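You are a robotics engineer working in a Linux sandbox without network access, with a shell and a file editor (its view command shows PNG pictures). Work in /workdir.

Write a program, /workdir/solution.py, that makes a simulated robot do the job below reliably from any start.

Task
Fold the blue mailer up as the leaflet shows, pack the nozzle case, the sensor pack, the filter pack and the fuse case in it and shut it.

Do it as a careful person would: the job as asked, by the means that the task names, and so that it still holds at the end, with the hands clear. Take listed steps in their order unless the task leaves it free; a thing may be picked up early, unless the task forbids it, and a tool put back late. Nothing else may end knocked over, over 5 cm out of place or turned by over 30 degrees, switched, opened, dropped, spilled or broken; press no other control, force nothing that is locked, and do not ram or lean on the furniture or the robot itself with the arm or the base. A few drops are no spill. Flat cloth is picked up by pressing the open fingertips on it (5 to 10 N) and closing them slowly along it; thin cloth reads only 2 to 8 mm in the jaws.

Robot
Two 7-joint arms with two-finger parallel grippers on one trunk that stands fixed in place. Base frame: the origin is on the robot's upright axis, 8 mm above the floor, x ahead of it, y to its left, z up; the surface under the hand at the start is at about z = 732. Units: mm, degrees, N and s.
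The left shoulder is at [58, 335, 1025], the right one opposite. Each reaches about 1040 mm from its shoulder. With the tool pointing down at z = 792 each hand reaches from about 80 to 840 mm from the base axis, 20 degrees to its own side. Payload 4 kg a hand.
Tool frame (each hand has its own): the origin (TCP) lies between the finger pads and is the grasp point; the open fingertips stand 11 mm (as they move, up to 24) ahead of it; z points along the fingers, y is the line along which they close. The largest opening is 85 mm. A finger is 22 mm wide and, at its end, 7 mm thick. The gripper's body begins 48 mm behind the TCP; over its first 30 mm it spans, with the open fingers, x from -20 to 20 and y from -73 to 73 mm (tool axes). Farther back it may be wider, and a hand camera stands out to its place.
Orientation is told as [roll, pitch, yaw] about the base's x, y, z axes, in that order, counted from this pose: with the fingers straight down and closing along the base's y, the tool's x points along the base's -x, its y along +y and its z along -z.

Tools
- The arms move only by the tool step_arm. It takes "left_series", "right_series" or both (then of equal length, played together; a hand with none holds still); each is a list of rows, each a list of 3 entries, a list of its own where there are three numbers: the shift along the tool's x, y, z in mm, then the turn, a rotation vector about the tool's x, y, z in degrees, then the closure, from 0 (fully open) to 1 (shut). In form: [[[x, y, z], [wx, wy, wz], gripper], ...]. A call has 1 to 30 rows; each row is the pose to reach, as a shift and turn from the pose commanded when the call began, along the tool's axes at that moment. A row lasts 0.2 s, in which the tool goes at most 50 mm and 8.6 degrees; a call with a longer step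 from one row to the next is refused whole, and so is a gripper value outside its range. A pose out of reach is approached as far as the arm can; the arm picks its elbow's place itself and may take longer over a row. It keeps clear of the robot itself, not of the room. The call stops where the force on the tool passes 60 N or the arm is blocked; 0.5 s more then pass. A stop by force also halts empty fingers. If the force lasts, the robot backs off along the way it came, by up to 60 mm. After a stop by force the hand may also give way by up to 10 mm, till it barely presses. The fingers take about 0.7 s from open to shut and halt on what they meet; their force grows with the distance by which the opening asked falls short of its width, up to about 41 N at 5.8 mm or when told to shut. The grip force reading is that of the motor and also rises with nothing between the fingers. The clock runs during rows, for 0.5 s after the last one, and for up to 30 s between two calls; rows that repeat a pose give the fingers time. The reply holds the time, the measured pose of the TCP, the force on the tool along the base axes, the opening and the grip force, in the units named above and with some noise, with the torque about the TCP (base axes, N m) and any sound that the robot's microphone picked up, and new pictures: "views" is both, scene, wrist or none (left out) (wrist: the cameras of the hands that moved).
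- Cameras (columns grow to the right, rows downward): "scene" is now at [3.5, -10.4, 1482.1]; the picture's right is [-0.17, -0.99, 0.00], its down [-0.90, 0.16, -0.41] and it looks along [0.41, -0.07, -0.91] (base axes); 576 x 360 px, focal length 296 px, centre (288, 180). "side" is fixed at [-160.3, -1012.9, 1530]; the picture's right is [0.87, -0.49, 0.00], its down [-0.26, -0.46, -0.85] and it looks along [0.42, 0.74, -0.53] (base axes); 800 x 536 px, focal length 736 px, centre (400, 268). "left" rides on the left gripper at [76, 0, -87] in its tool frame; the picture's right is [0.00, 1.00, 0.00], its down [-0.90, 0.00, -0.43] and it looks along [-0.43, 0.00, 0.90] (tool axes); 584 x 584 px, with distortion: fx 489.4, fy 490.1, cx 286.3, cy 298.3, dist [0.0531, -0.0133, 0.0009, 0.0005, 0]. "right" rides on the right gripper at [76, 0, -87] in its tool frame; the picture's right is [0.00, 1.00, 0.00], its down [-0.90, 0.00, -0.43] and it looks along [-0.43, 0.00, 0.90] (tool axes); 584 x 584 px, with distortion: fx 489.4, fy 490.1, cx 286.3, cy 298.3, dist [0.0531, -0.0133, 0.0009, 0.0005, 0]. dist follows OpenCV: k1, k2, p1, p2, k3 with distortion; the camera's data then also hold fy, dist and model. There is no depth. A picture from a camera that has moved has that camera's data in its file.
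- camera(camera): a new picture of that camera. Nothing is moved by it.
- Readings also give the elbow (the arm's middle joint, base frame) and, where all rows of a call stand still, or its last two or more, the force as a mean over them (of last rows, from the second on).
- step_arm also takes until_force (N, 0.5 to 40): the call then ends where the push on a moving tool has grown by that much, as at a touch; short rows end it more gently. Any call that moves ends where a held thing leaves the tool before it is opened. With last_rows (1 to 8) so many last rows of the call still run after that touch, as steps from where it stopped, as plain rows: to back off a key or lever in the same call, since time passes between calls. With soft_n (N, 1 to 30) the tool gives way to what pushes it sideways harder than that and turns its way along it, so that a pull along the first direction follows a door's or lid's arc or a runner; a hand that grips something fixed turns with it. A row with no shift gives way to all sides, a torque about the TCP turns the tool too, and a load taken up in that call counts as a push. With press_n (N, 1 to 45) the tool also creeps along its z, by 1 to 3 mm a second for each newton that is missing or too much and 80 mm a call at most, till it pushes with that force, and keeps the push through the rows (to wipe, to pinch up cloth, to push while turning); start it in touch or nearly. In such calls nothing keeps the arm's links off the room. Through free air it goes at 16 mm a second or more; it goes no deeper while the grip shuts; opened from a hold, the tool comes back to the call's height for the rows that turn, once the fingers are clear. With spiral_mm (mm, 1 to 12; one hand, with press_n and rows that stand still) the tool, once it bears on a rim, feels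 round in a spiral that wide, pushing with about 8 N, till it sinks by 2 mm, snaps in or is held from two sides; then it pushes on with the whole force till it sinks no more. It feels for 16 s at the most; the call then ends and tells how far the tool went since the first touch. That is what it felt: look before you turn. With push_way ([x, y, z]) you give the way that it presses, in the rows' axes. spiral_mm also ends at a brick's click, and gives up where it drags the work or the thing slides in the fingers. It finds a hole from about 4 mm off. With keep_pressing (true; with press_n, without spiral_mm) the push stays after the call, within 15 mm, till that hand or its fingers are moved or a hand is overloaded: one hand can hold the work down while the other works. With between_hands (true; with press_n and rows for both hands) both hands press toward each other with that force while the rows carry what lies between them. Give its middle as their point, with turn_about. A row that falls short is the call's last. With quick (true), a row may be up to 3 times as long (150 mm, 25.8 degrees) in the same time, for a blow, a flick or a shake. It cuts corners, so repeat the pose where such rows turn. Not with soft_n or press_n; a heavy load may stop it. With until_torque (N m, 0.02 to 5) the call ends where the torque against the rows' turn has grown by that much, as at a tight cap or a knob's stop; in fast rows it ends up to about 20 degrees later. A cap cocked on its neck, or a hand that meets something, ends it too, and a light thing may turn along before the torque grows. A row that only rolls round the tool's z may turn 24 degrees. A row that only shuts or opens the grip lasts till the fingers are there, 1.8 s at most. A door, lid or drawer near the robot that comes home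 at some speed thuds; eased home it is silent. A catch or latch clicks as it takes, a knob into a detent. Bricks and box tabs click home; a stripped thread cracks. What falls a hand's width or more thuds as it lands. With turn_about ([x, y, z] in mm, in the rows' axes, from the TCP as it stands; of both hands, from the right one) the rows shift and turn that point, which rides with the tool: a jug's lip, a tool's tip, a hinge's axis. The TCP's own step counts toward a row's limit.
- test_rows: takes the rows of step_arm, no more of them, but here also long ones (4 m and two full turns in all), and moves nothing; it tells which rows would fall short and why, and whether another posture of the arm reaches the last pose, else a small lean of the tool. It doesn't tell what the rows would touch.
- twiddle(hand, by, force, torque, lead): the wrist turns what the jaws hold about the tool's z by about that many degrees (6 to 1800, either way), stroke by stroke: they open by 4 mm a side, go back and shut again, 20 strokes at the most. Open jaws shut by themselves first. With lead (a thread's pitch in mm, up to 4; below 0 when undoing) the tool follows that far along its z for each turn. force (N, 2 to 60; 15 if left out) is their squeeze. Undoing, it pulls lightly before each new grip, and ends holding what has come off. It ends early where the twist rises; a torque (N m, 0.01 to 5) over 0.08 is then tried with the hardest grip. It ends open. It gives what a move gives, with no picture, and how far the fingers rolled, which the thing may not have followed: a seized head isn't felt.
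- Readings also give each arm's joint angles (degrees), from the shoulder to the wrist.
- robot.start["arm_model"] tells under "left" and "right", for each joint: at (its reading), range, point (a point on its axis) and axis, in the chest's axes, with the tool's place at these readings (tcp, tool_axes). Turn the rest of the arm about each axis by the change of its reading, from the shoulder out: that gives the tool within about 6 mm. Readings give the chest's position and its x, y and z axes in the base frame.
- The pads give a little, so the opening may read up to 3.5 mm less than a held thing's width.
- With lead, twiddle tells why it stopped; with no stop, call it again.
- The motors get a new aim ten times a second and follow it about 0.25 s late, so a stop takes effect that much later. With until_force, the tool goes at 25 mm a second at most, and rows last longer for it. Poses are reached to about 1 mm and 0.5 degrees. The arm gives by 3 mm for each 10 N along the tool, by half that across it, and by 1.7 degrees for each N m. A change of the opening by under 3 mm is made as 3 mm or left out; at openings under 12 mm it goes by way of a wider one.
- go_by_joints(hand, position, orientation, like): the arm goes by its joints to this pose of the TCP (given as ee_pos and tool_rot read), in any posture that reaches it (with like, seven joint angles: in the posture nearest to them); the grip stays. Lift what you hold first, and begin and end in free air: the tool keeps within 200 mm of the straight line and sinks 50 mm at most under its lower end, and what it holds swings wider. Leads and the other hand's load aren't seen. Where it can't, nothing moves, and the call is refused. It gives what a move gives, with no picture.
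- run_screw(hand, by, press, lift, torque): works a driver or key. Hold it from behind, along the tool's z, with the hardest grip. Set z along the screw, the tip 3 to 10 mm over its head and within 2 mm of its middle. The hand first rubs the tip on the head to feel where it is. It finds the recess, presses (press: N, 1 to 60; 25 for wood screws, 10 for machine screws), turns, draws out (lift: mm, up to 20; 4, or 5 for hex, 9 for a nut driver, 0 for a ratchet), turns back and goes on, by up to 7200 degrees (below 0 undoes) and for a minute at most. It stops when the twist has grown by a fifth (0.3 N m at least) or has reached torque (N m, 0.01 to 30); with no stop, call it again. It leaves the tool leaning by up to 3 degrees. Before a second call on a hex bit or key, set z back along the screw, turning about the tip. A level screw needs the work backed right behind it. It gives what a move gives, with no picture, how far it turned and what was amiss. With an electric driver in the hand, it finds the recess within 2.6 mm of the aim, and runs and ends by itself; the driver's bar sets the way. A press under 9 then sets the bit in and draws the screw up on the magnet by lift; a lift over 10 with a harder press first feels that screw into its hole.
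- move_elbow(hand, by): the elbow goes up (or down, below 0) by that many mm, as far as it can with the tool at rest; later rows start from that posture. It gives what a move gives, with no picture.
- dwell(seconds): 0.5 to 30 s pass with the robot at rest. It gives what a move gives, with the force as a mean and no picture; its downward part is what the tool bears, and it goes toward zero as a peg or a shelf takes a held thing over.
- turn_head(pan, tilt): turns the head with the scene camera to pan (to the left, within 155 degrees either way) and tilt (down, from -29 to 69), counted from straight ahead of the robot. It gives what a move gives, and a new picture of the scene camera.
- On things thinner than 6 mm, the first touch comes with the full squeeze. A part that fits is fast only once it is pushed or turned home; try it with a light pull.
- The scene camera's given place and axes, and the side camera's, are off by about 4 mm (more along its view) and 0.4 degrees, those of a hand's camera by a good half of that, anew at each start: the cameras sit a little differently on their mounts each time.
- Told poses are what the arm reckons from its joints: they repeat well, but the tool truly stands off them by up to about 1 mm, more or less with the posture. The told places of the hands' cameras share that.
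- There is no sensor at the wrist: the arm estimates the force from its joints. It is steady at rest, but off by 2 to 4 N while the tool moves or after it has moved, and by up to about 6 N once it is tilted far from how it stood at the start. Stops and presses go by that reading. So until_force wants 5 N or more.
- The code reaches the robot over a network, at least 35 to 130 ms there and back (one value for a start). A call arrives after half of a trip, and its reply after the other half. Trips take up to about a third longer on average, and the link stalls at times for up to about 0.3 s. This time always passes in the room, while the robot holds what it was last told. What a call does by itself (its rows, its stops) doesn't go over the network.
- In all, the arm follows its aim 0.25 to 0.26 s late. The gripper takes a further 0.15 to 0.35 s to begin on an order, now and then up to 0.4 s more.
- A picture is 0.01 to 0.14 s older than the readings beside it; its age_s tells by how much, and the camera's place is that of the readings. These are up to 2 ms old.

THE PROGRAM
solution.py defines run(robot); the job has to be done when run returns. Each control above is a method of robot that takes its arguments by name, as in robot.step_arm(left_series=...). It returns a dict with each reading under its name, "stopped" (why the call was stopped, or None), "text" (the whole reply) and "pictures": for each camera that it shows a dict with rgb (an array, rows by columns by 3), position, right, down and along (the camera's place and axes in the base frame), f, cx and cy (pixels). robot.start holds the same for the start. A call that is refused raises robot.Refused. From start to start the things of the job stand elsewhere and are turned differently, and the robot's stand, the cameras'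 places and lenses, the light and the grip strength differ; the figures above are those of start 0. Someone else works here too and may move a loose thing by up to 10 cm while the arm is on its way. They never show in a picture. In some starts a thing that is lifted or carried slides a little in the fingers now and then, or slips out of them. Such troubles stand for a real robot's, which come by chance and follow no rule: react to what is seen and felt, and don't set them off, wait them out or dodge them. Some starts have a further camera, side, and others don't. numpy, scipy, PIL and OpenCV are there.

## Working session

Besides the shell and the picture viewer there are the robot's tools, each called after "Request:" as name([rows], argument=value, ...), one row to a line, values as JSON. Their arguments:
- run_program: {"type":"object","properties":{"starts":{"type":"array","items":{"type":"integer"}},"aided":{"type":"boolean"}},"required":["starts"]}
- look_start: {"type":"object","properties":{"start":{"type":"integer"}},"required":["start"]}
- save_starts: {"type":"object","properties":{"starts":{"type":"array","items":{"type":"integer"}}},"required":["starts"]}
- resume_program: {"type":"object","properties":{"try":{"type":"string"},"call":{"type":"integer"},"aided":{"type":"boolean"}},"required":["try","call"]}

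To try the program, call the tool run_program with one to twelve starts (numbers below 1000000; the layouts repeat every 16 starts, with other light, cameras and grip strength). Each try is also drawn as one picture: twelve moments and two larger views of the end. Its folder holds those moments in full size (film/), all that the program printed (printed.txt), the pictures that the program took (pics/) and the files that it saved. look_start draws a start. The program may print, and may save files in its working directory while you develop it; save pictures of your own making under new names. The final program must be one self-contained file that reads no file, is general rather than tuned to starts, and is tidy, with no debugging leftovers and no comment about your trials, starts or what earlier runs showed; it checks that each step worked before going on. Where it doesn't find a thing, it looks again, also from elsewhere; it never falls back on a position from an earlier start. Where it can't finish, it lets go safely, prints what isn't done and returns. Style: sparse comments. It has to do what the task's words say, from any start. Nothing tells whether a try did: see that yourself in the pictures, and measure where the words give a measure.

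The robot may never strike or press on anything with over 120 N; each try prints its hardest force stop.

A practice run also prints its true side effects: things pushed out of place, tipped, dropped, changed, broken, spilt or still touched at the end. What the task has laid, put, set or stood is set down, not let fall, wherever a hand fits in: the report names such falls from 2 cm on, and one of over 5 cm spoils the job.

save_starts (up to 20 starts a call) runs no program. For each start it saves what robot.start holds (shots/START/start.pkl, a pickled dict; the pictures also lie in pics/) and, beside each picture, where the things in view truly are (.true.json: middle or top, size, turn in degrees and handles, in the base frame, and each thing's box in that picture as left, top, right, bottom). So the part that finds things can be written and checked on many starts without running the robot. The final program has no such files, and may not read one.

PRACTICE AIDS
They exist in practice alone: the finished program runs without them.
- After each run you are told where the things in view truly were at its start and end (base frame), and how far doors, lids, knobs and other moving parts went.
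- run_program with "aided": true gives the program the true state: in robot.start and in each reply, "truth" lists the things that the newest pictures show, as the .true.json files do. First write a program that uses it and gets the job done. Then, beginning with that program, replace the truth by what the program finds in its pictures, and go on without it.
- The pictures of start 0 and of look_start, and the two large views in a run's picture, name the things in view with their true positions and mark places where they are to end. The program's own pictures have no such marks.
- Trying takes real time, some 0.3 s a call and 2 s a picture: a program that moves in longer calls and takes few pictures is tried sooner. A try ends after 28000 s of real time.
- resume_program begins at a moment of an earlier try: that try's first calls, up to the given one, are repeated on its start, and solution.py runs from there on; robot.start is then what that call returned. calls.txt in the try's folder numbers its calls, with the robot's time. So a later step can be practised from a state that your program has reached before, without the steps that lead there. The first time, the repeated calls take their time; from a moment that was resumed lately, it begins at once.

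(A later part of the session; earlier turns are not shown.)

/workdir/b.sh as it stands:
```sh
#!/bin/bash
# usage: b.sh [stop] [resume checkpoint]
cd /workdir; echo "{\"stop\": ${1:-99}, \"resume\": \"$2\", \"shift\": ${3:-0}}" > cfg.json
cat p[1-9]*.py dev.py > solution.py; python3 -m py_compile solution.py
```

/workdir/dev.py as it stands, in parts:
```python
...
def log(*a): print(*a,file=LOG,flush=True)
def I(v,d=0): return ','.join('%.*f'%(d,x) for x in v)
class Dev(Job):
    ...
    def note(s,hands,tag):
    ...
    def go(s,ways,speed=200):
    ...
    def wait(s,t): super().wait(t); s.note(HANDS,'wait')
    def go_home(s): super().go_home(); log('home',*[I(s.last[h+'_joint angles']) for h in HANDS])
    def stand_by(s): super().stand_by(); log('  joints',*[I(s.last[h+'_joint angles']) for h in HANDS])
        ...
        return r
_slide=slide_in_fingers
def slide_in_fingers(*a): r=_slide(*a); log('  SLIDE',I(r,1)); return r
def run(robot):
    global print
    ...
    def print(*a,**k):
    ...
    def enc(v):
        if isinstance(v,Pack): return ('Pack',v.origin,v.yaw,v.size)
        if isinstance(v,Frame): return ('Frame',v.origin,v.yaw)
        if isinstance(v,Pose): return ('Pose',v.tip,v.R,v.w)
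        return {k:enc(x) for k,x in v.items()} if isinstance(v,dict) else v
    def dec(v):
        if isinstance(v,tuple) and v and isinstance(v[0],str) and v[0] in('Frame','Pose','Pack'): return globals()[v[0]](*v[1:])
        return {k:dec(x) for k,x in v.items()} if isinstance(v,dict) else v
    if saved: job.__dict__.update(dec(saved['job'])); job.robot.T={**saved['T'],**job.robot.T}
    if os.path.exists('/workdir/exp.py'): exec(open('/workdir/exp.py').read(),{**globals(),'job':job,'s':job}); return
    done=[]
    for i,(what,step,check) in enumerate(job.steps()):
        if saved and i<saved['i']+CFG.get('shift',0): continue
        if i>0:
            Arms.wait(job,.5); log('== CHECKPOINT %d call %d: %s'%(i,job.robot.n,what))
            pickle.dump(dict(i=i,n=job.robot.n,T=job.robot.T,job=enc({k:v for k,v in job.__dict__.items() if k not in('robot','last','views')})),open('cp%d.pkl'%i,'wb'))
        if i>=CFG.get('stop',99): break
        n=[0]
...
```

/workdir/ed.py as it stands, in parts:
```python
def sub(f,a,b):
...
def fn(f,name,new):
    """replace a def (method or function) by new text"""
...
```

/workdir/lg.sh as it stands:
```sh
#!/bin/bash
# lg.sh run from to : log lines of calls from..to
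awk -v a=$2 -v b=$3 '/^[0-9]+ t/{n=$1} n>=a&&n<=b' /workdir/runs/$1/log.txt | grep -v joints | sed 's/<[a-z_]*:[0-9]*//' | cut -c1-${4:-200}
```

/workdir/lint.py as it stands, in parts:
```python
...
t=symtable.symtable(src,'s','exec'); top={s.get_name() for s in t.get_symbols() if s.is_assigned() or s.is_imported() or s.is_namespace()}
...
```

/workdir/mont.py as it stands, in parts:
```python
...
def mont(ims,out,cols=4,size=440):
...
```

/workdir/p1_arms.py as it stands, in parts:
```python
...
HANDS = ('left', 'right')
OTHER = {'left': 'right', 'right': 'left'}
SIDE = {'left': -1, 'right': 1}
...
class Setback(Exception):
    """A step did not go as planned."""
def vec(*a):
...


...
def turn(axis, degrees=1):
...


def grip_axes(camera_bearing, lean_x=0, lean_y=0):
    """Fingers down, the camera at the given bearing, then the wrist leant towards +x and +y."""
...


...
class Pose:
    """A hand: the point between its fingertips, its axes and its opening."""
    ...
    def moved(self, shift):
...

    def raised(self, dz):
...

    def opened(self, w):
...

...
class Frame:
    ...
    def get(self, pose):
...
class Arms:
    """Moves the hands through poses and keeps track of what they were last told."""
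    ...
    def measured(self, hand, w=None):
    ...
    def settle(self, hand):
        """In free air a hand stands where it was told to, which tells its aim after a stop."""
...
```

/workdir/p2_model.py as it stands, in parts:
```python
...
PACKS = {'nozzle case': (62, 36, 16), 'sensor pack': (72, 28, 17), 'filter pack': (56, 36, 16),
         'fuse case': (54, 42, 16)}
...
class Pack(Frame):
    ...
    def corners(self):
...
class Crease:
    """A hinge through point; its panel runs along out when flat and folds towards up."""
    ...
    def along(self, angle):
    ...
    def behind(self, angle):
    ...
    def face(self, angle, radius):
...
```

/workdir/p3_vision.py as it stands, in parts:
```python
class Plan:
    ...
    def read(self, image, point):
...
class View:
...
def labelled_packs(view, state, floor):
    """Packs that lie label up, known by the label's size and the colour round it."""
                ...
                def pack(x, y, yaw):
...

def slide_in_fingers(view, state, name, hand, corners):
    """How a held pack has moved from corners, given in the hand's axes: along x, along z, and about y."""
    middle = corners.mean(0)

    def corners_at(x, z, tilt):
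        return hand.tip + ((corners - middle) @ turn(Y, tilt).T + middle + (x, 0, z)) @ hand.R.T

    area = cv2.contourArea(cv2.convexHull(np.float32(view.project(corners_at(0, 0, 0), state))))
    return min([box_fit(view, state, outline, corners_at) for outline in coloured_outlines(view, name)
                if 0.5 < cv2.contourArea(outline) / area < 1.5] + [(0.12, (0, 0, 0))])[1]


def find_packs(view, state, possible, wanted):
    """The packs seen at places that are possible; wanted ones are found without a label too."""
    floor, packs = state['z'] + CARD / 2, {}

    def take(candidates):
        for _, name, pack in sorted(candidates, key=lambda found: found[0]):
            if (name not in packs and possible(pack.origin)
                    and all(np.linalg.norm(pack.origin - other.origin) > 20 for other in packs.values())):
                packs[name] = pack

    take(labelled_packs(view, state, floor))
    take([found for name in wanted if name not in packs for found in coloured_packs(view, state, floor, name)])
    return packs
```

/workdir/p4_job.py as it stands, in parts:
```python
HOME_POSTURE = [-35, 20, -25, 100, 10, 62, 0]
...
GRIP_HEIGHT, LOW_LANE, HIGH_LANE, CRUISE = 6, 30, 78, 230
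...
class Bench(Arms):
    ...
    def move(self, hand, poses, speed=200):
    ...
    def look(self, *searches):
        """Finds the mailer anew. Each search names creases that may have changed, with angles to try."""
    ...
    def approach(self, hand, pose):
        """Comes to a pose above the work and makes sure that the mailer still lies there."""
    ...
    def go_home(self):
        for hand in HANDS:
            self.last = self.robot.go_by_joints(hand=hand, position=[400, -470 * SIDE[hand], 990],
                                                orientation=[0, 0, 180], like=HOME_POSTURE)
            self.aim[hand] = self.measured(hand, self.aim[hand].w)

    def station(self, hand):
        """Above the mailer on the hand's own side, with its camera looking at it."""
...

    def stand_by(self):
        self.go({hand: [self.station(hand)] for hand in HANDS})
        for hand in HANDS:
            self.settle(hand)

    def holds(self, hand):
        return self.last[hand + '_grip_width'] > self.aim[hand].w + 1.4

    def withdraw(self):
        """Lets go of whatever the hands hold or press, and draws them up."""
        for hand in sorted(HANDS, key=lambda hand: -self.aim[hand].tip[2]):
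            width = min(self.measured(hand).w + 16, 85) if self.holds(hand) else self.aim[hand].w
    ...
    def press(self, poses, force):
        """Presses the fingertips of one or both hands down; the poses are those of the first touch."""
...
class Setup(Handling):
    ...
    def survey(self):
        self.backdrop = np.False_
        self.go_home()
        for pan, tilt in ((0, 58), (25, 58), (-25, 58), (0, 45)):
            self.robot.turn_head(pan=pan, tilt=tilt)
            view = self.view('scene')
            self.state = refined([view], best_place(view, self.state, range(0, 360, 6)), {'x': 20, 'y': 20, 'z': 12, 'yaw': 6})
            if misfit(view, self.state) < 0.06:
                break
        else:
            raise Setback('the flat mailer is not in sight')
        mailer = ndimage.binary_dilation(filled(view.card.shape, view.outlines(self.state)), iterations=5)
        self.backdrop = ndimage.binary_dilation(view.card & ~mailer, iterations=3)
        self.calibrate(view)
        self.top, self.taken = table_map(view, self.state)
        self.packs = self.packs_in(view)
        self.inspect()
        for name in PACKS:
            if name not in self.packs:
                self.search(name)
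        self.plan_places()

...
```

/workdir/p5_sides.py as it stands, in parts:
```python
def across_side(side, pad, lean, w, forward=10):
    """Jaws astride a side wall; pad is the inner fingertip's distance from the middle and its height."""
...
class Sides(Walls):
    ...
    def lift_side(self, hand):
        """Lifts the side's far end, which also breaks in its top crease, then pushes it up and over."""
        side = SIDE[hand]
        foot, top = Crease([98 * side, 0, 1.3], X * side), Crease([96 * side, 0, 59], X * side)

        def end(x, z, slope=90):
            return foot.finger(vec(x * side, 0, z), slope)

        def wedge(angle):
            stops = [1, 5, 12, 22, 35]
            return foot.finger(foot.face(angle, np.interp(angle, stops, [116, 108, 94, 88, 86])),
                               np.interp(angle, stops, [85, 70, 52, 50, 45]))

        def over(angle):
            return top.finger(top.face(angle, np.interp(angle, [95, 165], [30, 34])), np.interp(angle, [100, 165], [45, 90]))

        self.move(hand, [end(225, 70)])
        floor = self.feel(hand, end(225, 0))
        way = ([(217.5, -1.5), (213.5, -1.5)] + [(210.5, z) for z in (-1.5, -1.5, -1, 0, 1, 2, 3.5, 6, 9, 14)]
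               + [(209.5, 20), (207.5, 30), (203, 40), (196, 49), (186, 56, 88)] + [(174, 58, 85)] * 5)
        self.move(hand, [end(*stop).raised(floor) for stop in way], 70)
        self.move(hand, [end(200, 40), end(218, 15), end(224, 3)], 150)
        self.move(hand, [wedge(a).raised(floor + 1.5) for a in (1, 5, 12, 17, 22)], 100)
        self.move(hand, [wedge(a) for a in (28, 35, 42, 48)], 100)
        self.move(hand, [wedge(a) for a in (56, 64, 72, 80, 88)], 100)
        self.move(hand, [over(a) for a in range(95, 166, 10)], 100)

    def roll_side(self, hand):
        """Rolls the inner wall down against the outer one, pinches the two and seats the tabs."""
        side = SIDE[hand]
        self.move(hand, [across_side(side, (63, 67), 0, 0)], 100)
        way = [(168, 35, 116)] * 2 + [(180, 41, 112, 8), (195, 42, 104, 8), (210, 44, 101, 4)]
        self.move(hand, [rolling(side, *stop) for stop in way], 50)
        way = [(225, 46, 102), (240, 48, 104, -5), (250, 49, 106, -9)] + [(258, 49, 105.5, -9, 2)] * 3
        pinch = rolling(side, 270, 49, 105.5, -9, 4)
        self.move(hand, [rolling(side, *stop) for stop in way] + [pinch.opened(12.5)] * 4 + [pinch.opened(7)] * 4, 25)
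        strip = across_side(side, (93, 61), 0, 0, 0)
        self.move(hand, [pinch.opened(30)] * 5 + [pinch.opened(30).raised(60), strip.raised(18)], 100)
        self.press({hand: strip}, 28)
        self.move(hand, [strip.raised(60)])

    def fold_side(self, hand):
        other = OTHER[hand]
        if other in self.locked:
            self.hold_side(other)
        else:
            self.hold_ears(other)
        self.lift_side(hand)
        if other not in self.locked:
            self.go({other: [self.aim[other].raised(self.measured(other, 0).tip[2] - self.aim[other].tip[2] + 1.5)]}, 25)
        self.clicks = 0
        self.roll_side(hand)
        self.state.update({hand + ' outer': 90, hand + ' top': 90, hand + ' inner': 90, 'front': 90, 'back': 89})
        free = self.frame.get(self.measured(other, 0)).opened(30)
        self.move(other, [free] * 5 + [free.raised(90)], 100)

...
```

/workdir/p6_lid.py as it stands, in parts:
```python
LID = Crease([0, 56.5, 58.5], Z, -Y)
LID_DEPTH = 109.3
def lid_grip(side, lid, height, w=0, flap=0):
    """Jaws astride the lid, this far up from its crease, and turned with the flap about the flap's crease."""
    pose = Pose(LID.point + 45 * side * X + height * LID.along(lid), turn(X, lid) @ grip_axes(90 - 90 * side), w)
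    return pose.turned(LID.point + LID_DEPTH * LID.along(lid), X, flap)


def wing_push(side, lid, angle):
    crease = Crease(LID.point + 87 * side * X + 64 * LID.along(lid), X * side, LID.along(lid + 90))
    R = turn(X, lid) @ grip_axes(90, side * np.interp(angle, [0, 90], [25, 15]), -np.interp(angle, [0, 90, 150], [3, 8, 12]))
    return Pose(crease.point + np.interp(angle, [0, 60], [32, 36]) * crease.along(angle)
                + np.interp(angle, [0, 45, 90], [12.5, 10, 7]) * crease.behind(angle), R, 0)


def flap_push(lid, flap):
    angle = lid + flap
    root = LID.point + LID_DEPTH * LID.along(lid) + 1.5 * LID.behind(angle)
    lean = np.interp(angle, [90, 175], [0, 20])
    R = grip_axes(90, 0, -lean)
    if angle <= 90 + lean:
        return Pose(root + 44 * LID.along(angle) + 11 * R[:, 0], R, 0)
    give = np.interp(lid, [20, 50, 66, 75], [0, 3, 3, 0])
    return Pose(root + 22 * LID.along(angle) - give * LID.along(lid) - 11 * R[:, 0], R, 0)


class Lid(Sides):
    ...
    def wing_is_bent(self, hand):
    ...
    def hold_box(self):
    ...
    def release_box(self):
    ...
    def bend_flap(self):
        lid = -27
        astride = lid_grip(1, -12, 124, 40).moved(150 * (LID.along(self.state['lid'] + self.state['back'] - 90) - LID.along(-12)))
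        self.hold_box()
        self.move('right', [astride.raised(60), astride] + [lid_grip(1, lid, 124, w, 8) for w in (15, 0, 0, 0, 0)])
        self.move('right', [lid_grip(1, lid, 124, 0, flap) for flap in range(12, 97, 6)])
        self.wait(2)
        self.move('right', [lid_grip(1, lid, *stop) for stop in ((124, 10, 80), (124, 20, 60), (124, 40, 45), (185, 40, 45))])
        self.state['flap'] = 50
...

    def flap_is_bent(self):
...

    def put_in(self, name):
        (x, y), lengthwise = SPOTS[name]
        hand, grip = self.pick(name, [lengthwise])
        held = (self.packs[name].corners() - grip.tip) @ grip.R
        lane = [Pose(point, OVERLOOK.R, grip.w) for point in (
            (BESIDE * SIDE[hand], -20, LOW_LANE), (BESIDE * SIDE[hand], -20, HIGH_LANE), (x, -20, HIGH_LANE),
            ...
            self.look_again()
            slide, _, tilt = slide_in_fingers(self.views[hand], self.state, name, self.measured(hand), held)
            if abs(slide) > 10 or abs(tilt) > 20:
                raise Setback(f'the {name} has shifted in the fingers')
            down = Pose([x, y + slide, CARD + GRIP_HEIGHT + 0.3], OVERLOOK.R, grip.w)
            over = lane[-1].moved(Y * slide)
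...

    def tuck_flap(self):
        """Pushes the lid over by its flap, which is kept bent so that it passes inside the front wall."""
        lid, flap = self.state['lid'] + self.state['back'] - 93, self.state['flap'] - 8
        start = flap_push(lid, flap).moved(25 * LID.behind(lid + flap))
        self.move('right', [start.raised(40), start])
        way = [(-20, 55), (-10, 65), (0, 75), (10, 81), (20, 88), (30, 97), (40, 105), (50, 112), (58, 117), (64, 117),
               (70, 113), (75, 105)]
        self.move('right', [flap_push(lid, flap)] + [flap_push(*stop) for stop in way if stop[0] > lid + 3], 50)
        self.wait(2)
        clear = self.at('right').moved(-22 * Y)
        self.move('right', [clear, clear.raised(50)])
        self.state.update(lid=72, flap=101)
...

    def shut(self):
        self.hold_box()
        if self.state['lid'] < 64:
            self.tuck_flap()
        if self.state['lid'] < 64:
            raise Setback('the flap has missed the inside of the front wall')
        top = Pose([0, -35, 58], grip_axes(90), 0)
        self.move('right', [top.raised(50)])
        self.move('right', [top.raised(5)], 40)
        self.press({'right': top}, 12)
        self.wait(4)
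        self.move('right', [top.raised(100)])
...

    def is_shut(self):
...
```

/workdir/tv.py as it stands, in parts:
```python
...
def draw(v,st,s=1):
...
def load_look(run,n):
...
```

```bash
cd /workdir && ./lg.sh 058_start3 260 284 190 | grep -v LOOK | sed -E 's/ (L|R)(fe|be|i|o|t)=[0-9]+//g'; ./lg.sh 058_start12 251 276 190 | grep -v LOOK | sed -E 's/ (L|R)(fe|be|i|o|t)=[0-9]+//g' | grep -E "wait|:8"; cat tv.py mont.py; ls runs/058_start3/pics | tail -3
```

```text
261 t414 bend_wing:6 |l -199.5,118.6,215.8 w0.0 F-1,-1,1 M-0,0 y-1 lid=-31 flap=1
262 t416 approach:2 |r 46.0,139.9,220.5 w54.9 F1,2,1 M-0,0 y-1 back=90 lid=-31 flap=1
    ~~ 264 blue mailer 447,0,738 -> 435,-3,738 tilt 0
264 t418 bend_wing:8 |r 46.5,77.4,155.0 w3.7 F-0,1,2 M3,-12 y-1 back=91 lid=-20 flap=7
265 t420 bend_wing:11 |l -110.7,93.6,116.3 w0.0 F-2,0,1 M3,-12 y-1 back=91 lid=-20 flap=7
266 t423 bend_wing:12 |l -58.7,44.3,127.2 w0.0 F-3,-2,-0 M6,-13 y0 back=91 Lw=161 lid=-21 flap=7
267 t426 wait |l -58.0,44.2,127.2 w0.0 F-3,-1,-0 |r 48.1,78.3,154.5 w3.7 F2,1,2 M6,-13 y0 back=91 Lw=162 lid=-20 flap=7
268 t429 bend_wing:14 |l -188.4,51.5,225.7 w0.0 F-2,1,0 M4,-11 y0 back=91 Lw=90 lid=-20 flap=6
269 t431 bend_wing:15 |r 46.5,139.5,220.2 w54.9 F1,1,-1 M4,-12 y0 back=91 Lw=90 lid=-27 flap=1
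270 t434 stand_by:1 |l -159.8,-9.3,230.7 w85.0 F1,1,-2 |r 160.8,-11.4,229.8 w84.9 F-0,-0,0 M4,-12 y0 Lw=90 lid=-27 flap=1
== CHECKPOINT 8 call 274: bend the right wing
275 t438 bend_wing:6 |r 202.0,120.0,216.1 w0.0 F1,-0,-1 M1,0 y0 Lw=90 lid=-27 flap=1
276 t441 approach:2 |l -44.8,129.4,227.0 w55.5 F0,0,1 M1,0 y0 back=91 Lw=90 lid=-27 flap=1
    ~~ 278 blue mailer 435,-4,738 -> 411,-3,738 tilt 0
278 t448 bend_wing:8 |l -44.9,75.3,156.6 w3.1 F1,0,3 M-1,-24 y0 back=91 Lw=90 lid=-25 flap=11
279 t450 bend_wing:11 |r 112.4,94.9,114.6 w0.0 F1,-0,0 M-1,-24 y0 back=91 Lw=90 lid=-25 flap=11
    ~~ 280 blue mailer 411,-3,738 -> 395,38,745 tilt 4
280 t453 bend_wing:12 |r 76.3,49.6,127.0 w0.0 F29,-3,5 M-42,-39 y-14 TILT4 back=91 Lw=90 lid=-32 Rw=5 flap=20
281 t456 wait |l -65.0,82.2,154.3 w9.3 F-23,4,2 |r 75.0,50.2,127.4 w0.0 F28,-2,6 M-42,-40 y-14 TILT5 back=91 Lw=90 lid=-33 Rw=5 flap=20
    ~~ 282 blue mailer 394,38,746 -> 410,2,738 tilt 0
282 t458 bend_wing:14 |r 190.0,53.0,224.8 w0.0 F0,-1,-1 M-6,-24 y0 back=91 Lw=90 lid=-26 flap=12
283 t462 bend_wing:15 |l -43.9,129.0,225.7 w54.9 F-1,1,-0 M-6,-24 y0 back=91 Lw=90 lid=-28 flap=7
284 t464 stand_by:1 |l -161.3,-8.5,229.9 w85.0 F0,0,1 |r 160.6,-11.7,229.6 w85.0 F-1,1,1 M-6,-24 y0 Lw=90 lid=-28 flap=7
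255 t425 bend_wing:8 |r 45.3,76.7,154.4 w3.2 F1,-1,2 M5,-25 y-0 back=91 lid=-26 flap=13
258 t432 wait |l -59.9,44.8,126.1 w0.0 F-0,-3,-1 |r 47.5,78.4,154.7 w3.2 F5,-0,2 M8,-23 y-0 back=91 Lw=162 lid=-26 flap=13
269 t452 bend_wing:8 |l -45.3,75.1,155.2 w3.5 F1,-2,0 M-0,-15 y0 back=91 Lw=90 lid=-21 flap=7
272 t460 wait |l -46.4,76.7,155.5 w3.5 F-1,1,1 |r 60.3,46.2,125.9 w0.0 F3,-1,-1 M-4,-13 y0 back=91 Lw=90 lid=-20 Rw=165 flap=6
import pickle,glob,time
for f in ('p1_arms.py','p2_model.py','p3_vision.py'): exec(open(f).read())
from mont import mont
def draw(v,st,s=1):
    im=cv2.resize(np.ascontiguousarray(v.rgb[:,:,::-1]),None,fx=s,fy=s,interpolation=cv2.INTER_CUBIC)
    for o in v.outlines(st): cv2.polylines(im,[cv2.convexHull(np.int32(np.round(((o+.5)*s-.5)*16)))],True,(0,255,255),1,cv2.LINE_AA,4)
    for p in np.round((v.edges+.5)*s-.5).astype(int): cv2.circle(im,tuple(map(int,p)),0,(0,0,255))
    return im
import json,os
def load_look(run,n):
    before,after,casts,T=pickle.load(open('runs/%s/looks/%03d.pkl'%(run,n),'rb'))
    looks=sorted(int(f[:-4]) for f in os.listdir('runs/%s/looks'%run))
    fs=sorted(f[:-4] for f in os.listdir('runs/%s/pics'%run) if f.endswith('png'))
    tri=[fs[i:i+3] for i in range(len(fs)-2) if [f.split('_')[1] for f in fs[i:i+3]]==['scene','left','right'] and int(fs[i+2].split('_')[0])-int(fs[i].split('_')[0])==2]
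    tri=tri[len(tri)-len(looks):][looks.index(n)]
    V=[]
    for f in tri:
        p=json.load(open('runs/%s/pics/%s.json'%(run,f))); p['rgb']=cv2.imread('runs/%s/pics/%s.png'%(run,f))[:,:,::-1]
        V.append(View(f.split('_')[1],p,casts[f.split('_')[1]]))
    return V,before,after,T
import sys,cv2,numpy as np
def mont(ims,out,cols=4,size=440):
    ims=[cv2.imread(i) if isinstance(i,str) else i for i in ims]
    T=[]
    for im in ims:
        s=size/max(im.shape[:2]); im=cv2.resize(im,None,fx=s,fy=s,interpolation=cv2.INTER_AREA if s<1 else cv2.INTER_CUBIC)
        T.append(im)
    H=max(t.shape[0] for t in T)
    T=[cv2.copyMakeBorder(t,0,H-t.shape[0],0,size-t.shape[1],cv2.BORDER_CONSTANT) for t in T]
    while len(T)%cols: T.append(T[0]*0)
    cv2.imwrite(out,np.vstack([np.hstack(T[i:i+cols]) for i in range(0,len(T),cols)]))
if __name__=='__main__':
    mont(sys.argv[4:],sys.argv[1],int(sys.argv[2]),int(sys.argv[3]))
554_left.png
555_right.json
555_right.png
```

```bash
cd /workdir
cat > exp.py <<'E'
hand='right'
side, other, lid = SIDE[hand], OTHER[hand], -12
grip, start = lid_grip(-side, lid, 98), wing_push(side, lid, -25)
to_edge = 160 * (LID.along(s.state['lid'] + s.state['back'] - 90) - LID.along(lid))
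astride, half = grip.moved(to_edge).opened(55), grip.moved(to_edge / 2)
above = astride.moved(85 * LID.along(lid))
s.move(hand, [start.moved(vec(90 * side, 25, 100))])
s.move(other, [above])
s.move(other, [astride, half.opened(30), grip.opened(10), grip, grip, grip])
s.move(hand, [start.moved(50 * side * X), start])
for a in range(-15,91,10):
    s.move(hand,[wing_push(side, lid, a)],120); s.note([other],'   tq '+I(s.last[other+'_ft_torque'],2))
E
./b.sh 99 runs/058_start3/cp8.pkl
```

```text
(no output)
```

Request:
resume_program(try="058_start3", call=274, aided=true)

```text
start 3: the program ran to its end; ended at 453 s after 15 calls; force stops 0; side effects: spares mailer lid is still touched; spares mailer flap is still touched; spares mailer right dust is still touched; picture: runs/059_start3/film.png
truly, at the start (base frame, mm): blue mailer middle [442.0, 14.0, 738.0], turned -126.0 degrees; nozzle case middle [497.0, 453.0, 744.0], turned 24.0 degrees; blue mailer inside top [445.0, 11.0, 739.0], turned -126.0 degrees; sensor pack middle [363.0, 446.0, 745.0], turned 120.0 degrees; filter pack middle [439.0, -247.0, 744.0], turned 44.0 degrees; fuse case middle [536.0, -302.0, 744.0], turned -31.0 degrees; blue mailer lid middle [579.0, -84.0, 738.0], turned to -0.0 degrees (shut 90.0, open 0.0); blue mailer back wall middle [511.0, -36.0, 738.0], turned to -0.0 degrees (shut 90.0, open 0.0); blue mailer right lid wing middle [517.0, -173.0, 738.0], turned to 0.0 degrees (shut 90.0, open 0.0); blue mailer right back ear middle [441.0, -132.0, 738.0], turned to 0.0 degrees (shut 90.0, open 0.0); blue mailer tuck flap middle [644.0, -131.0, 738.0], turned to -0.0 degrees (shut 90.0, open 0.0); blue mailer left lid wing middle [643.0, 3.0,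 738.0], turned to 0.0 degrees (shut 90.0, open 0.0); blue mailer right outer wall middle [368.0, -90.0, 738.0], turned to -0.0 degrees (shut 90.0, open 0.0); blue mailer left back ear middle [580.0, 62.0, 738.0], turned to 0.0 degrees (shut 90.0, open 0.0); blue mailer right wall top middle [350.0, -116.0, 738.0], turned to 0.0 degrees (shut 90.0, open 0.0); blue mailer right inner wall middle [331.0, -141.0, 738.0], turned to 0.0 degrees (shut 90.0, open 0.0)
truly, at the end (base frame, mm): blue mailer middle [420.0, 3.0, 738.0], turned -92.0 degrees; nozzle case middle [497.0, 453.0, 744.0], turned 24.0 degrees; blue mailer inside top [424.0, 3.0, 739.0], turned -92.0 degrees; sensor pack middle [363.0, 446.0, 745.0], turned 120.0 degrees; filter pack middle [420.0, -316.0, 744.0], turned 44.0 degrees; fuse case middle [536.0, -302.0, 744.0], turned -31.0 degrees; blue mailer right lid wing middle [471.0, -90.0, 854.0], turned to 77.9 degrees (shut 90.0, open 0.0); blue mailer tuck flap middle [516.0, 0.0, 923.0], turned to 6.4 degrees (shut 90.0, open 0.0); blue mailer lid middle [493.0, 1.0, 847.0], turned to -19.7 degrees (shut 90.0, open 0.0); blue mailer left lid wing middle [477.0, 88.0, 854.0], turned to 90.1 degrees (shut 90.0, open 0.0); blue mailer right wall top middle [417.0, -92.0, 795.0], turned to 93.0 degrees (shut 90.0, open 0.0); blue mailer right back ear middle [448.0, -93.0, 764.0], turned to 89.5 degrees (shut 90.0, open 0.0); blue mailer right outer wall middle [417.0, -95.0, 766.0], turned to 89.5 degrees (shut 90.0, open 0.0); blue mailer right inner wall middle [417.0, -88.0, 766.0], turned to 86.3 degrees (shut 90.0, open 0.0); blue mailer right front ear middle [385.0, -91.0, 765.0], turned to 89.5 degrees (shut 90.0, open 0.0); blue mailer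 back wall middle [476.0, 1.0, 766.0], turned to 91.0 degrees (shut 90.0, open 0.0)
truly, parts that move: blue mailer lid turns from 90 (shut) to 0 (open) degrees: -0 at the start, -64.3 to 22.5 on the way, -19.7 at the end; blue mailer back wall turns from 90 (shut) to 0 (open) degrees: -0 at the start, -0 to 153.9 on the way, 91 at the end; blue mailer right lid wing turns from 90 (shut) to 0 (open) degrees: 0 at the start, 0 to 77.9 on the way, 77.9 at the end; blue mailer right back ear turns from 90 (shut) to 0 (open) degrees: 0 at the start, -54.3 to 160.2 on the way, 89.5 at the end; blue mailer tuck flap turns from 90 (shut) to 0 (open) degrees: -0 at the start, -0 to 7.1 on the way, 6.4 at the end; blue mailer left lid wing turns from 90 (shut) to 0 (open) degrees: 0 at the start, 0 to 161.7 on the way, 90.1 at the end; blue mailer right outer wall turns from 90 (shut) to 0 (open) degrees: -0 at the start, -0 to 90.4 on the way, 89.5 at the end; blue mailer left back ear turns from 90 (shut) to 0 (open) degrees: 0 at the start, -54.3 to 158.3 on the way, 89.5 at the end
```

```bash
cd /workdir; cat > l2.sh <<'E'
#!/bin/bash
# like lg.sh, without the side creases
./lg.sh $1 ${2:-0} ${3:-9999} 400 | sed -E 's/ (L|R)(fe|be|i|o|t)=[-0-9/]+//g; s/ (front|back)=(89|90|91)( |$)/ /g; s/ (front|back)=(89|90|91)( |$)/ /g' | cut -c1-${4:-170}
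E
chmod +x l2.sh; ./l2.sh 059_start3; grep -E "joints|CHECK" runs/058_start3/log.txt | sed -n '14,22p' | cut -c1-80; grep -B1 -A3 "^276" runs/058_start3/log.txt | cut -c1-100; sed -n '277,279p' runs/058_start3/calls.txt | cut -c1-400
```

```text
275 t438 <module>:6 |r 202.4,120.3,216.0 w0.0 F1,0,-1 M1,0 y0 Lw=90 lid=-27 flap=1
276 t440 <module>:7 |l -44.4,129.5,226.8 w55.5 F-1,-1,0 M1,0 y0 Lw=90 lid=-27 flap=1
    ~~ 277 blue mailer 435,-4,738 -> 423,-3,738 tilt 0
277 t443 <module>:8 |l -43.4,75.7,155.7 w3.7 F-0,2,2 M-1,-12 y0 Lw=90 lid=-19 flap=6
278 t445 <module>:9 |r 111.9,95.0,115.1 w0.0 F1,1,-0 M-1,-12 y0 Lw=90 lid=-19 flap=6
279 t445 <module>:11 |r 116.0,90.7,116.8 w0.0 F-1,0,-1 M-1,-12 y0 Lw=90 lid=-19 flap=6
279 t445    tq 0.02,0.22,0.13 |l -43.5,75.7,155.7 w3.7 F-0,2,2 M-1,-12 y0 Lw=90 lid=-19 flap=6
280 t446 <module>:11 |r 119.5,85.3,117.4 w0.0 F1,1,-0 M-1,-12 y0 Lw=90 lid=-19 flap=6
280 t446    tq 0.03,0.25,0.12 |l -43.5,75.7,155.7 w3.7 F-0,2,2 M-1,-12 y0 Lw=90 lid=-19 flap=6
281 t447 <module>:11 |r 121.7,79.6,118.3 w0.0 F1,1,0 M-2,-12 y0 Lw=90 lid=-19 Rw=1 flap=6
281 t447    tq 0.03,0.21,0.11 |l -43.6,75.5,155.7 w3.7 F-0,2,3 M-2,-12 y0 Lw=90 lid=-19 Rw=1 flap=6
282 t448 <module>:11 |r 123.5,73.2,120.1 w0.0 F0,2,-2 M-2,-13 y-1 Lw=90 lid=-19 Rw=7 flap=6
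282 t448    tq 0.01,0.19,-0.03 |l -43.5,75.0,155.7 w3.7 F-0,0,3 M-2,-13 y-1 Lw=90 lid=-19 Rw=7 flap=6
283 t448 <module>:11 |r 123.9,66.9,121.5 w0.0 F2,3,-2 M-3,-14 y-1 Lw=90 lid=-19 Rw=12 flap=6
283 t448    tq 0.10,-0.02,-0.17 |l -43.7,74.8,155.7 w3.7 F0,-2,2 M-3,-14 y-1 Lw=90 lid=-19 Rw=12 flap=6
284 t449 <module>:11 |r 123.0,60.3,123.0 w0.0 F1,4,-1 M-4,-14 y-2 Lw=90 lid=-20 Rw=18 flap=6
284 t449    tq 0.16,-0.05,-0.27 |l -43.4,74.3,155.5 w4.0 F1,-3,3 M-4,-14 y-2 Lw=90 lid=-20 Rw=18 flap=6
285 t450 <module>:11 |r 121.1,54.9,124.4 w0.0 F2,4,-1 M-5,-15 y-2 Lw=90 lid=-20 Rw=27 flap=6
285 t450    tq 0.19,0.02,-0.31 |l -43.8,74.3,155.4 w4.0 F-0,-2,4 M-5,-15 y-2 Lw=90 lid=-20 Rw=27 flap=6
286 t451 <module>:11 |r 117.9,48.3,125.6 w0.0 F1,3,-1 M-8,-16 y-4 Lw=90 lid=-20 Rw=34 flap=6
286 t451    tq 0.17,0.04,-0.43 |l -44.4,74.3,155.2 w4.3 F-1,-2,3 M-8,-16 y-4 Lw=90 lid=-20 Rw=34 flap=6
287 t451 <module>:11 |r 112.3,43.7,126.5 w0.0 F2,2,1 M-8,-16 y-3 Lw=90 lid=-20 Rw=49 flap=6
287 t451    tq 0.17,0.11,-0.44 |l -44.9,74.6,155.0 w4.3 F-1,-1,2 M-8,-16 y-3 Lw=90 lid=-20 Rw=49 flap=6
288 t452 <module>:11 |r 106.9,39.7,127.5 w0.0 F2,2,1 M-8,-15 y-3 Lw=90 lid=-20 Rw=63 flap=6
288 t452    tq 0.11,0.15,-0.42 |l -45.2,74.6,155.2 w4.3 F-2,-1,2 M-8,-15 y-3 Lw=90 lid=-20 Rw=63 flap=6
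289 t453 <module>:11 |r 100.3,36.7,128.1 w0.0 F2,1,-1 M-7,-14 y-3 Lw=90 lid=-20 Rw=78 flap=6
289 t453    tq -0.05,0.32,-0.32 |l -45.0,75.5,155.2 w4.0 F-3,0,1 M-7,-14 y-3 Lw=90 lid=-20 Rw=78 flap=6
== CHECKPOINT 4 call 173: turn the right ears in
  joints 2,17,-20,101,-2,59,-100 17,17,-2,101,-8,60,-95
== CHECKPOINT 5 call 195: lock the left side
  joints -0,18,-24,101,0,60,-103 18,16,0,101,-9,60,-94
== CHECKPOINT 6 call 231: lock the right side
  joints 1,18,-22,101,-1,60,-101 13,17,-7,101,-6,60,-96
== CHECKPOINT 7 call 260: bend the left wing
  joints 1,18,-23,101,-1,59,-102 13,17,-6,101,-6,60,-96
== CHECKPOINT 8 call 274: bend the right wing
275 t438 bend_wing:6 |r 202.0,120.0,216.1 w0.0 F1,-0,-1 M1,0 y0 Lbe=90 Lfe=90 Li=88 Lw=90 Lo=90 Lt=9
276 t441 approach:2 |l -44.8,129.4,227.0 w55.5 F0,0,1 M1,0 y0 back=91 Lbe=90 Li=88 Lw=90 Lt=92 lid=-
    ~~ 278 blue mailer 435,-4,738 -> 411,-3,738 tilt 0
278 t448 bend_wing:8 |l -44.9,75.3,156.6 w3.1 F1,0,3 M-1,-24 y0 back=91 Lbe=90 Lfe=90 Li=88 Lw=90 Lo
279 t450 bend_wing:11 |r 112.4,94.9,114.6 w0.0 F1,-0,0 M-1,-24 y0 back=91 Lw=90 Lt=92 lid=-25 Rbe=90
277 440.8 s camera
278 448.2 s step_arm
279 449.9 s step_arm
```

```bash
cd /workdir && rm exp.py; grep SLIDE runs/058_start3/log.txt; cat > t.py <<'E'
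from tv import *
ims=[]
for n in (435,):
    V,b,a,T=load_look('058_start3',n)
    ims+=[draw(v,a) for v in V]
import re
L=open('runs/058_start3/log.txt').read().split('\n')
ns=[int(L[i-1].split()[1]) for i,l in enumerate(L) if 'SLIDE' in l]
for n in ns[:3]:
    V,b,a,T=load_look('058_start3',n); ims.append(V[1 if n<ns[2] else 2].rgb[:,:,::-1].copy())
mont(ims,'v/a.png',3,500)
E
python3 t.py
```

```text
  SLIDE -2.7,6.0,0.5
  SLIDE -5.1,9.2,-6.1
  SLIDE -1.8,6.0,-1.2
  SLIDE -9.1,5.4,21.8
  SLIDE -2.7,5.9,1.0
```

View /workdir/v/a.png

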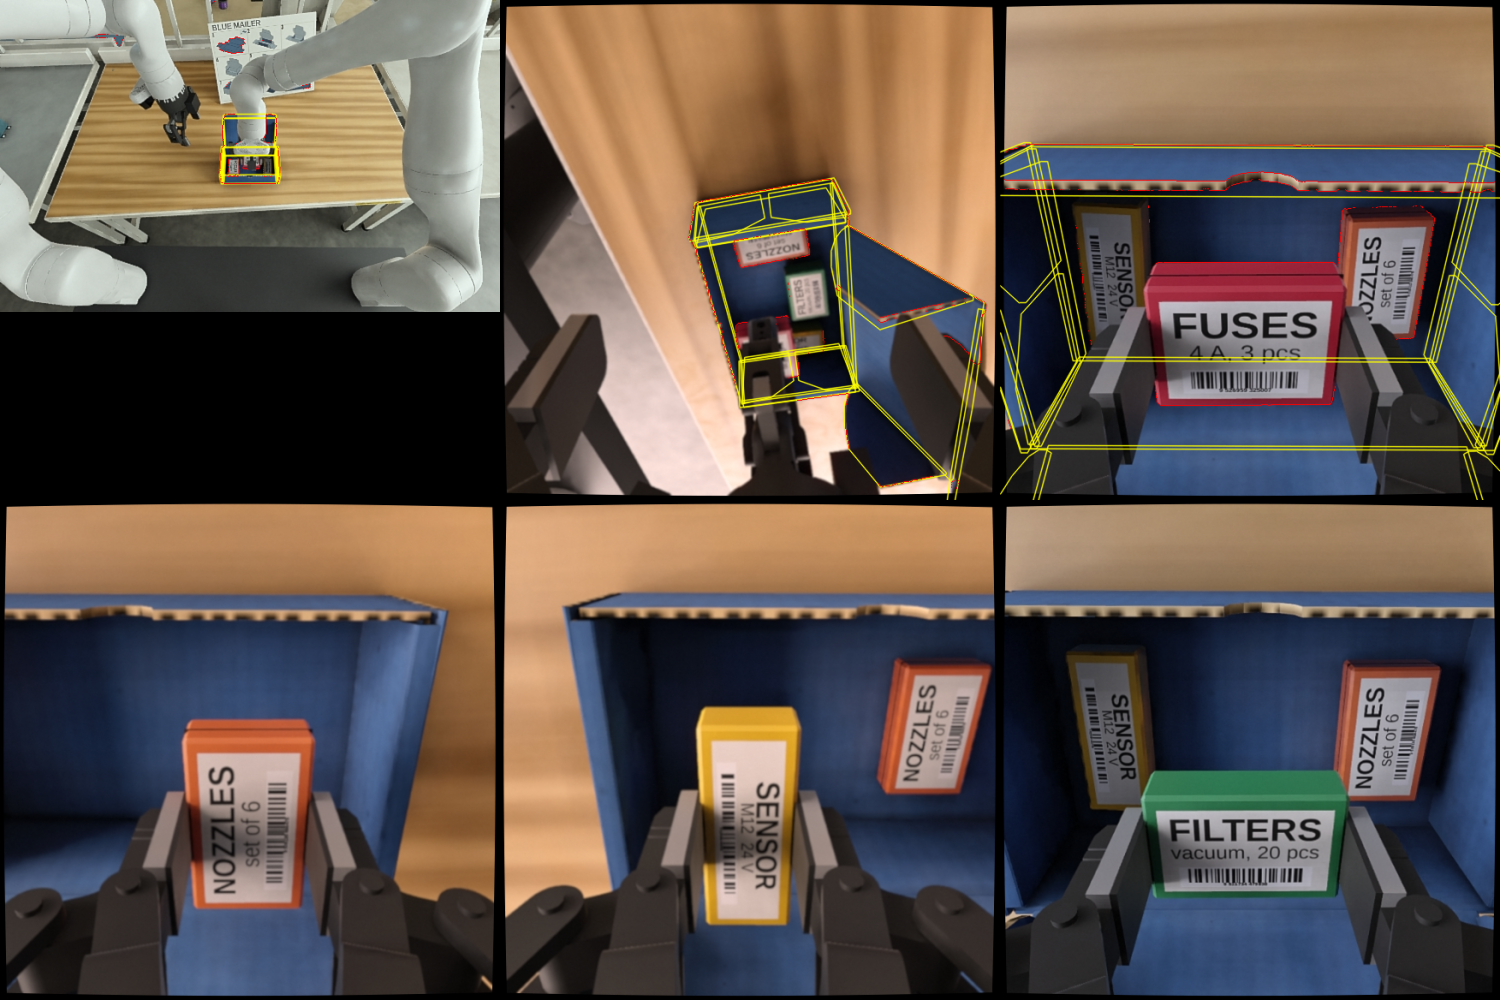

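```bash
cd /workdir && cat > t.py <<'E'
from tv import *
L=open('runs/058_start3/log.txt').read().split('\n')
ns=[int(L[i-1].split()[1]) for i,l in enumerate(L) if 'SLIDE' in l]
for n,name in zip(ns,list(PACKS)+['fuse case']):
    V,b,a,T=load_look('058_start3',n); v=V[1 if n<ns[2] else 2]; c=vec(*T[name]['centre'])
    for drop in (-3,0,3,6):
        r=sorted([(d,tuple(np.round(p.origin-c,1))) for d,f,p in labelled_packs(v,a,a['z']+78-6-drop) if f==name])
        print(name,drop,c[2]-a['z']-8,r[:1])
E
python3 t.py | sed 's/np.float..//g'
```

```text
nozzle case -3 72.38155723828663 [((2.481649169086107), ((-2.6), (-0.8), (-5.4)))]
nozzle case 0 72.38155723828663 [((0.7142155745823179), ((-0.4), (-0.7), (-8.4)))]
nozzle case 3 72.38155723828663 [((1.4391517195299715), ((1.7), (-0.7), (-11.4)))]
nozzle case 6 72.38155723828663 [((4.487301177071931), ((3.9), (-0.7), (-14.4)))]
sensor pack -3 73.38155723828663 [((0.3900768566534646), ((-1.9), (-0.6), (-6.4)))]
sensor pack 0 73.38155723828663 [((0.8760258930503274), ((0.3), (-0.6), (-9.4)))]
sensor pack 3 73.38155723828663 [((4.122470302722707), ((2.5), (-0.6), (-12.4)))]
sensor pack 6 73.38155723828663 [((10.894847841817496), ((4.8), (-0.5), (-15.4)))]
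filter pack -3 72.38155723828663 []
filter pack 0 72.38155723828663 [((1.4751019587941896), ((-1.1), (-0.5), (-8.4)))]
filter pack 3 72.38155723828663 [((0.038575434266777064), ((1.3), (-0.4), (-11.4)))]
filter pack 6 72.38155723828663 [((0.48985613709654313), ((3.8), (-0.4), (-14.4)))]
fuse case -3 71.38155723828663 []
fuse case 0 71.38155723828663 [((2.2214459508341733), ((-1.1), (-0.8), (-7.4)))]
fuse case 3 71.38155723828663 [((0.8110831107355285), ((1.3), (-0.7), (-10.4)))]
fuse case 6 71.38155723828663 [((1.0631115406530585), ((3.6), (-0.7), (-13.4)))]
fuse case -3 71.38155723828663 [((6.206488592131485), ((-3.9), (-0.5), (-4.4)))]
fuse case 0 71.38155723828663 [((1.9057998920131667), ((-1.6), (-0.5), (-7.4)))]
fuse case 3 71.38155723828663 [((0.7665009281734226), ((0.9), (-0.4), (-10.4)))]
fuse case 6 71.38155723828663 [((1.035081218338432), ((3.3), (-0.3), (-13.4)))]
```

```bash
cd /workdir && python3 - <<'E'
from ed import *
import re
s=open('p3_vision.py').read()
a=s.index('def slide_in_fingers'); b=s.index('def find_packs')
open('p3_vision.py','w').write(s[:a]+s[b:])
sub('dev.py','''_slide=slide_in_fingers
def slide_in_fingers(*a): r=_slide(*a); log('  SLIDE',I(r,1)); return r
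''','''    def slide(s,hand,name):
        r=super().slide(hand,name); m=s.measured(hand); t=s.robot.T.get(name)
        log('  SLIDE %.1f'%r,*([I((vec(*t['centre'])-m.tip)@m.R,1),'tilt',t['tilt']] if t else [])); return r
''')
fn('p4_job.py','go_home','''
    def go_home(self, hand):
        self.last = self.robot.go_by_joints(hand=hand, position=[400, -470 * SIDE[hand], 990], orientation=[0, 0, 180],
                                            like=HOME_POSTURE)
        self.aim[hand] = self.measured(hand, self.aim[hand].w)
''')
sub('p4_job.py','''        self.go_home()
''','''        for hand in HANDS:
            self.go_home(hand)
''')
fn('p4_job.py','stand_by','''
    def stand_by(self):
        """Takes the hands to their stations, and rights an arm whose wrist or elbow has swung over."""
        self.go({hand: [self.station(hand)] for hand in HANDS})
        for hand in HANDS:
            if np.abs(np.subtract(self.last[hand + '_joint angles'], HOME_POSTURE)[:6]).max() > 70:
                self.go({hand: [self.aim[hand].moved(vec(0, -250 * SIDE[hand], 20))]})
                self.go_home(hand)
                self.go({hand: [self.station(hand)]})
            self.settle(hand)
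''')
sub('dev.py',"def go_home(s): super().go_home(); log('home',*[I(s.last[h+'_joint angles']) for h in HANDS])","def go_home(s,h): j=I(s.last[h+'_joint angles']); super().go_home(h); log('  HOME',h,j,'->',I(s.last[h+'_joint angles']))")

# wings
sub('p6_lid.py','LID.point + 45 * side * X','LID.point + 22 * side * X')
fn('p6_lid.py','wing_push','''
def wing_push(side, lid, angle):
    give = np.interp(angle, [0, 40, 110, 150], [0, 5, 5, 0]) * LID.along(lid + 90)
    crease = Crease(LID.point + 87 * side * X + 64 * LID.along(lid) + give, X * side, LID.along(lid + 90))
    R = turn(X, -12) @ grip_axes(90, side * np.interp(angle, [0, 90], [25, 15]),
                                 -np.interp(angle, [0, 90, 150], [0, 5, 12]))
    return Pose(crease.point + np.interp(angle, [0, 60], [33, 36]) * crease.along(angle)
                + np.interp(angle, [0, 45, 90], [12.5, 10, 7]) * crease.behind(angle), R, 0)
''')
fn('p6_lid.py','bend_wing','''
    def lid_slope(self):
        return self.state['lid'] + self.state['back'] - 90

    def bend_wing(self, hand):
        side, other, lid = SIDE[hand], OTHER[hand], self.lid_slope()
        grip, to_lid = lid_grip(-side, -12, 98), LID.along(lid) - LID.along(-12)
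        astride, half, grip = grip.moved(160 * to_lid).opened(55), grip.moved(115 * to_lid), grip.moved(70 * to_lid)
        above = astride.moved(85 * LID.along(-12))
        self.move(hand, [wing_push(side, lid, -25).moved(vec(90 * side, 10, 100))])
        self.approach(other, above)
        self.move(other, [astride, half.opened(30), grip.opened(10), grip, grip, grip])
        if not self.holds(other):
            raise Setback('the fingers have missed the lid')
        self.look({'lid': range(-36, -7, 4), 'flap': (0, 10)})
        lid = self.lid_slope()
        self.move(hand, [wing_push(side, lid, -25).moved(50 * side * X), wing_push(side, lid, -25)])
        self.move(hand, [wing_push(side, lid, a) for a in range(-15, 151, 15)], 80)
        self.wait(2)
        self.move(hand, [wing_push(side, lid, a) for a in range(135, 44, -15)]
                  + [wing_push(side, lid, 45).moved(vec(70 * side, 0, 100))])
        self.move(other, [grip.opened(20)] * 3 + [half.opened(55), above])
        self.state[hand + ' wing'] = 88
''')
fn('p6_lid.py','flap_push','''
def lid_push(lid, inset, lean, w):
    """Jaws astride the flap's crease, the far fingertip on the lid this far from it."""
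    R = turn(X, lean) @ grip_axes(0)
    return Pose(LID.face(lid, LID_DEPTH - inset) - w / 2 * LID.behind(lean), R, w)
''')
fn('p6_lid.py','tuck_flap','''
    def tuck_flap(self):
        """One finger pushes the lid over while the other bends the flap, so that it passes inside the front wall."""
        first = min(self.lid_slope(), 50) - 10
        start = lid_push(first, 10, -12, 70)
        self.move('right', [start.moved(75 * LID.along(-12)), start])
        self.move('right', [lid_push(lid, 10, -12, 70) for lid in np.linspace(first, 50, 10)], 80)
        self.move('right', [lid_push(50, 10, -12, w) for w in (64, 58, 52, 46, 39, 32, 32, 32)])
        for stop in ((52, 18, 5), (56, 26, 14), (60,29,18), (64, 31, 20), (68,31,23), (72, 31, 25), (78, 22, 12), (84, 15, 0)):
            self.move('right', [lid_push(*stop, 32)], 40)
''')
fn('p6_lid.py','shut','''
    def shut(self):
        self.hold_box()
        self.tuck_flap()
        top = lid_push(90, 15, 0, 32)
        self.press({'right': top.raised(-2)}, 12)
        self.wait(4)
        self.move('right', [top.raised(100)])
        self.state.update(lid=90, flap=90)
        self.release_box()
''')
sub('p6_lid.py',"astride = lid_grip(1, -12, 124, 40).moved(150 * (LID.along(self.state['lid'] + self.state['back'] - 90) - LID.along(-12)))","astride = lid_grip(1, -12, 124, 40).moved(150 * (LID.along(self.lid_slope()) - LID.along(-12)))")
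sub('p6_lid.py','''        held = (self.packs[name].corners() - grip.tip) @ grip.R
''','')
sub('p6_lid.py','''            slide, _, tilt = slide_in_fingers(self.views[hand], self.state, name, self.measured(hand), held)
            if abs(slide) > 10 or abs(tilt) > 20:
                raise Setback(f'the {name} has shifted in the fingers')
''','''            slide = self.slide(hand, name)
''')
sub('p6_lid.py','''    def put_in(self, name):''','''    def slide(self, hand, name):
        """How far a held pack sits off the middle of the pads, as its label tells."""
        jaws = self.measured(hand)
        seen = labelled_packs(self.views[hand], self.state, jaws.tip[2] - GRIP_HEIGHT - 1)
        return min([(doubt, (pack.origin - jaws.tip) @ jaws.R[:, 0]) for doubt, found, pack in seen
                    if found == name and np.linalg.norm(pack.origin - jaws.tip) < 22], default=(0, 0))[1]

    def put_in(self, name):''')

# sides
sub('p5_sides.py','''        self.move(hand, [over(a) for a in range(95, 166, 10)], 100)
''','''        self.move(hand, [over(a) for a in range(95, 166, 10)], 100)
        self.move(hand, [across_side(side, (63, 67), 0, 0)], 100)

    def gather_side(self, hand):
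        """Sets a side upright that has sprung back half rolled up."""
        side = SIDE[hand]
        foot = Crease([98 * side, 0, 1.3], X * side)

        def astride(angle):
            lean, w = np.interp(angle, [45, 80], [35, 8]), np.interp(angle, [45, 80], [40, 55])
            pad = foot.face(angle, 50) - w * foot.along(-lean)
            return across_side(side, (pad[0] * side, pad[2]), lean, w)

        way = [astride(angle) for angle in np.linspace(self.state[hand + ' outer'] - 15, 80, 6)]
        self.move(hand, [way[0].moved(vec(20 * side, 0, 90)), way[0]])
        self.move(hand, way, 60)
''')
sub('p5_sides.py','''        self.move(hand, [across_side(side, (63, 67), 0, 0)], 100)
        way = [(168''','''        way = [(168''')
sub('p5_sides.py','''        self.lift_side(hand)
''','''        if self.state[hand + ' outer'] > 30 and self.state[hand + ' top'] + self.state[hand + ' inner'] > 65:
            self.gather_side(hand)
        else:
            self.lift_side(hand)
''')
E
python3 lint.py | grep -v "unused local"; ./b.sh 10 runs/058_start3/cp8.pkl
cat > exp.py <<'E'
s.bend_wing('right'); log(s.wing_is_bent('right')); s.bend_flap(); log(s.flap_is_bent()); Arms.wait(s,.5); save(10)
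s.shut(); log(s.is_shut())
E
python3 - <<'E'
from ed import *
sub('/workdir/dev.py',"""    if os.path.exists('/workdir/exp.py'): exec(open('/workdir/exp.py').read(),{**globals(),'job':job,'s':job}); return""","""    def save(i): log('== SAVED %d call %d'%(i,job.robot.n)); pickle.dump(dict(i=i,n=job.robot.n,T=job.robot.T,job=enc({k:v for k,v in job.__dict__.items() if k not in('robot','last','views') and not callable(v)})),open('cp%d.pkl'%i,'wb'))
    if os.path.exists('/workdir/exp.py'): exec(open('/workdir/exp.py').read(),{**globals(),'job':job,'s':job,'save':save}); return""")
E
./b.sh 10 runs/058_start3/cp8.pkl
```

```text
unused globals set()
undefined self. set()
unused attrs set()
long 17 lines 1468
```

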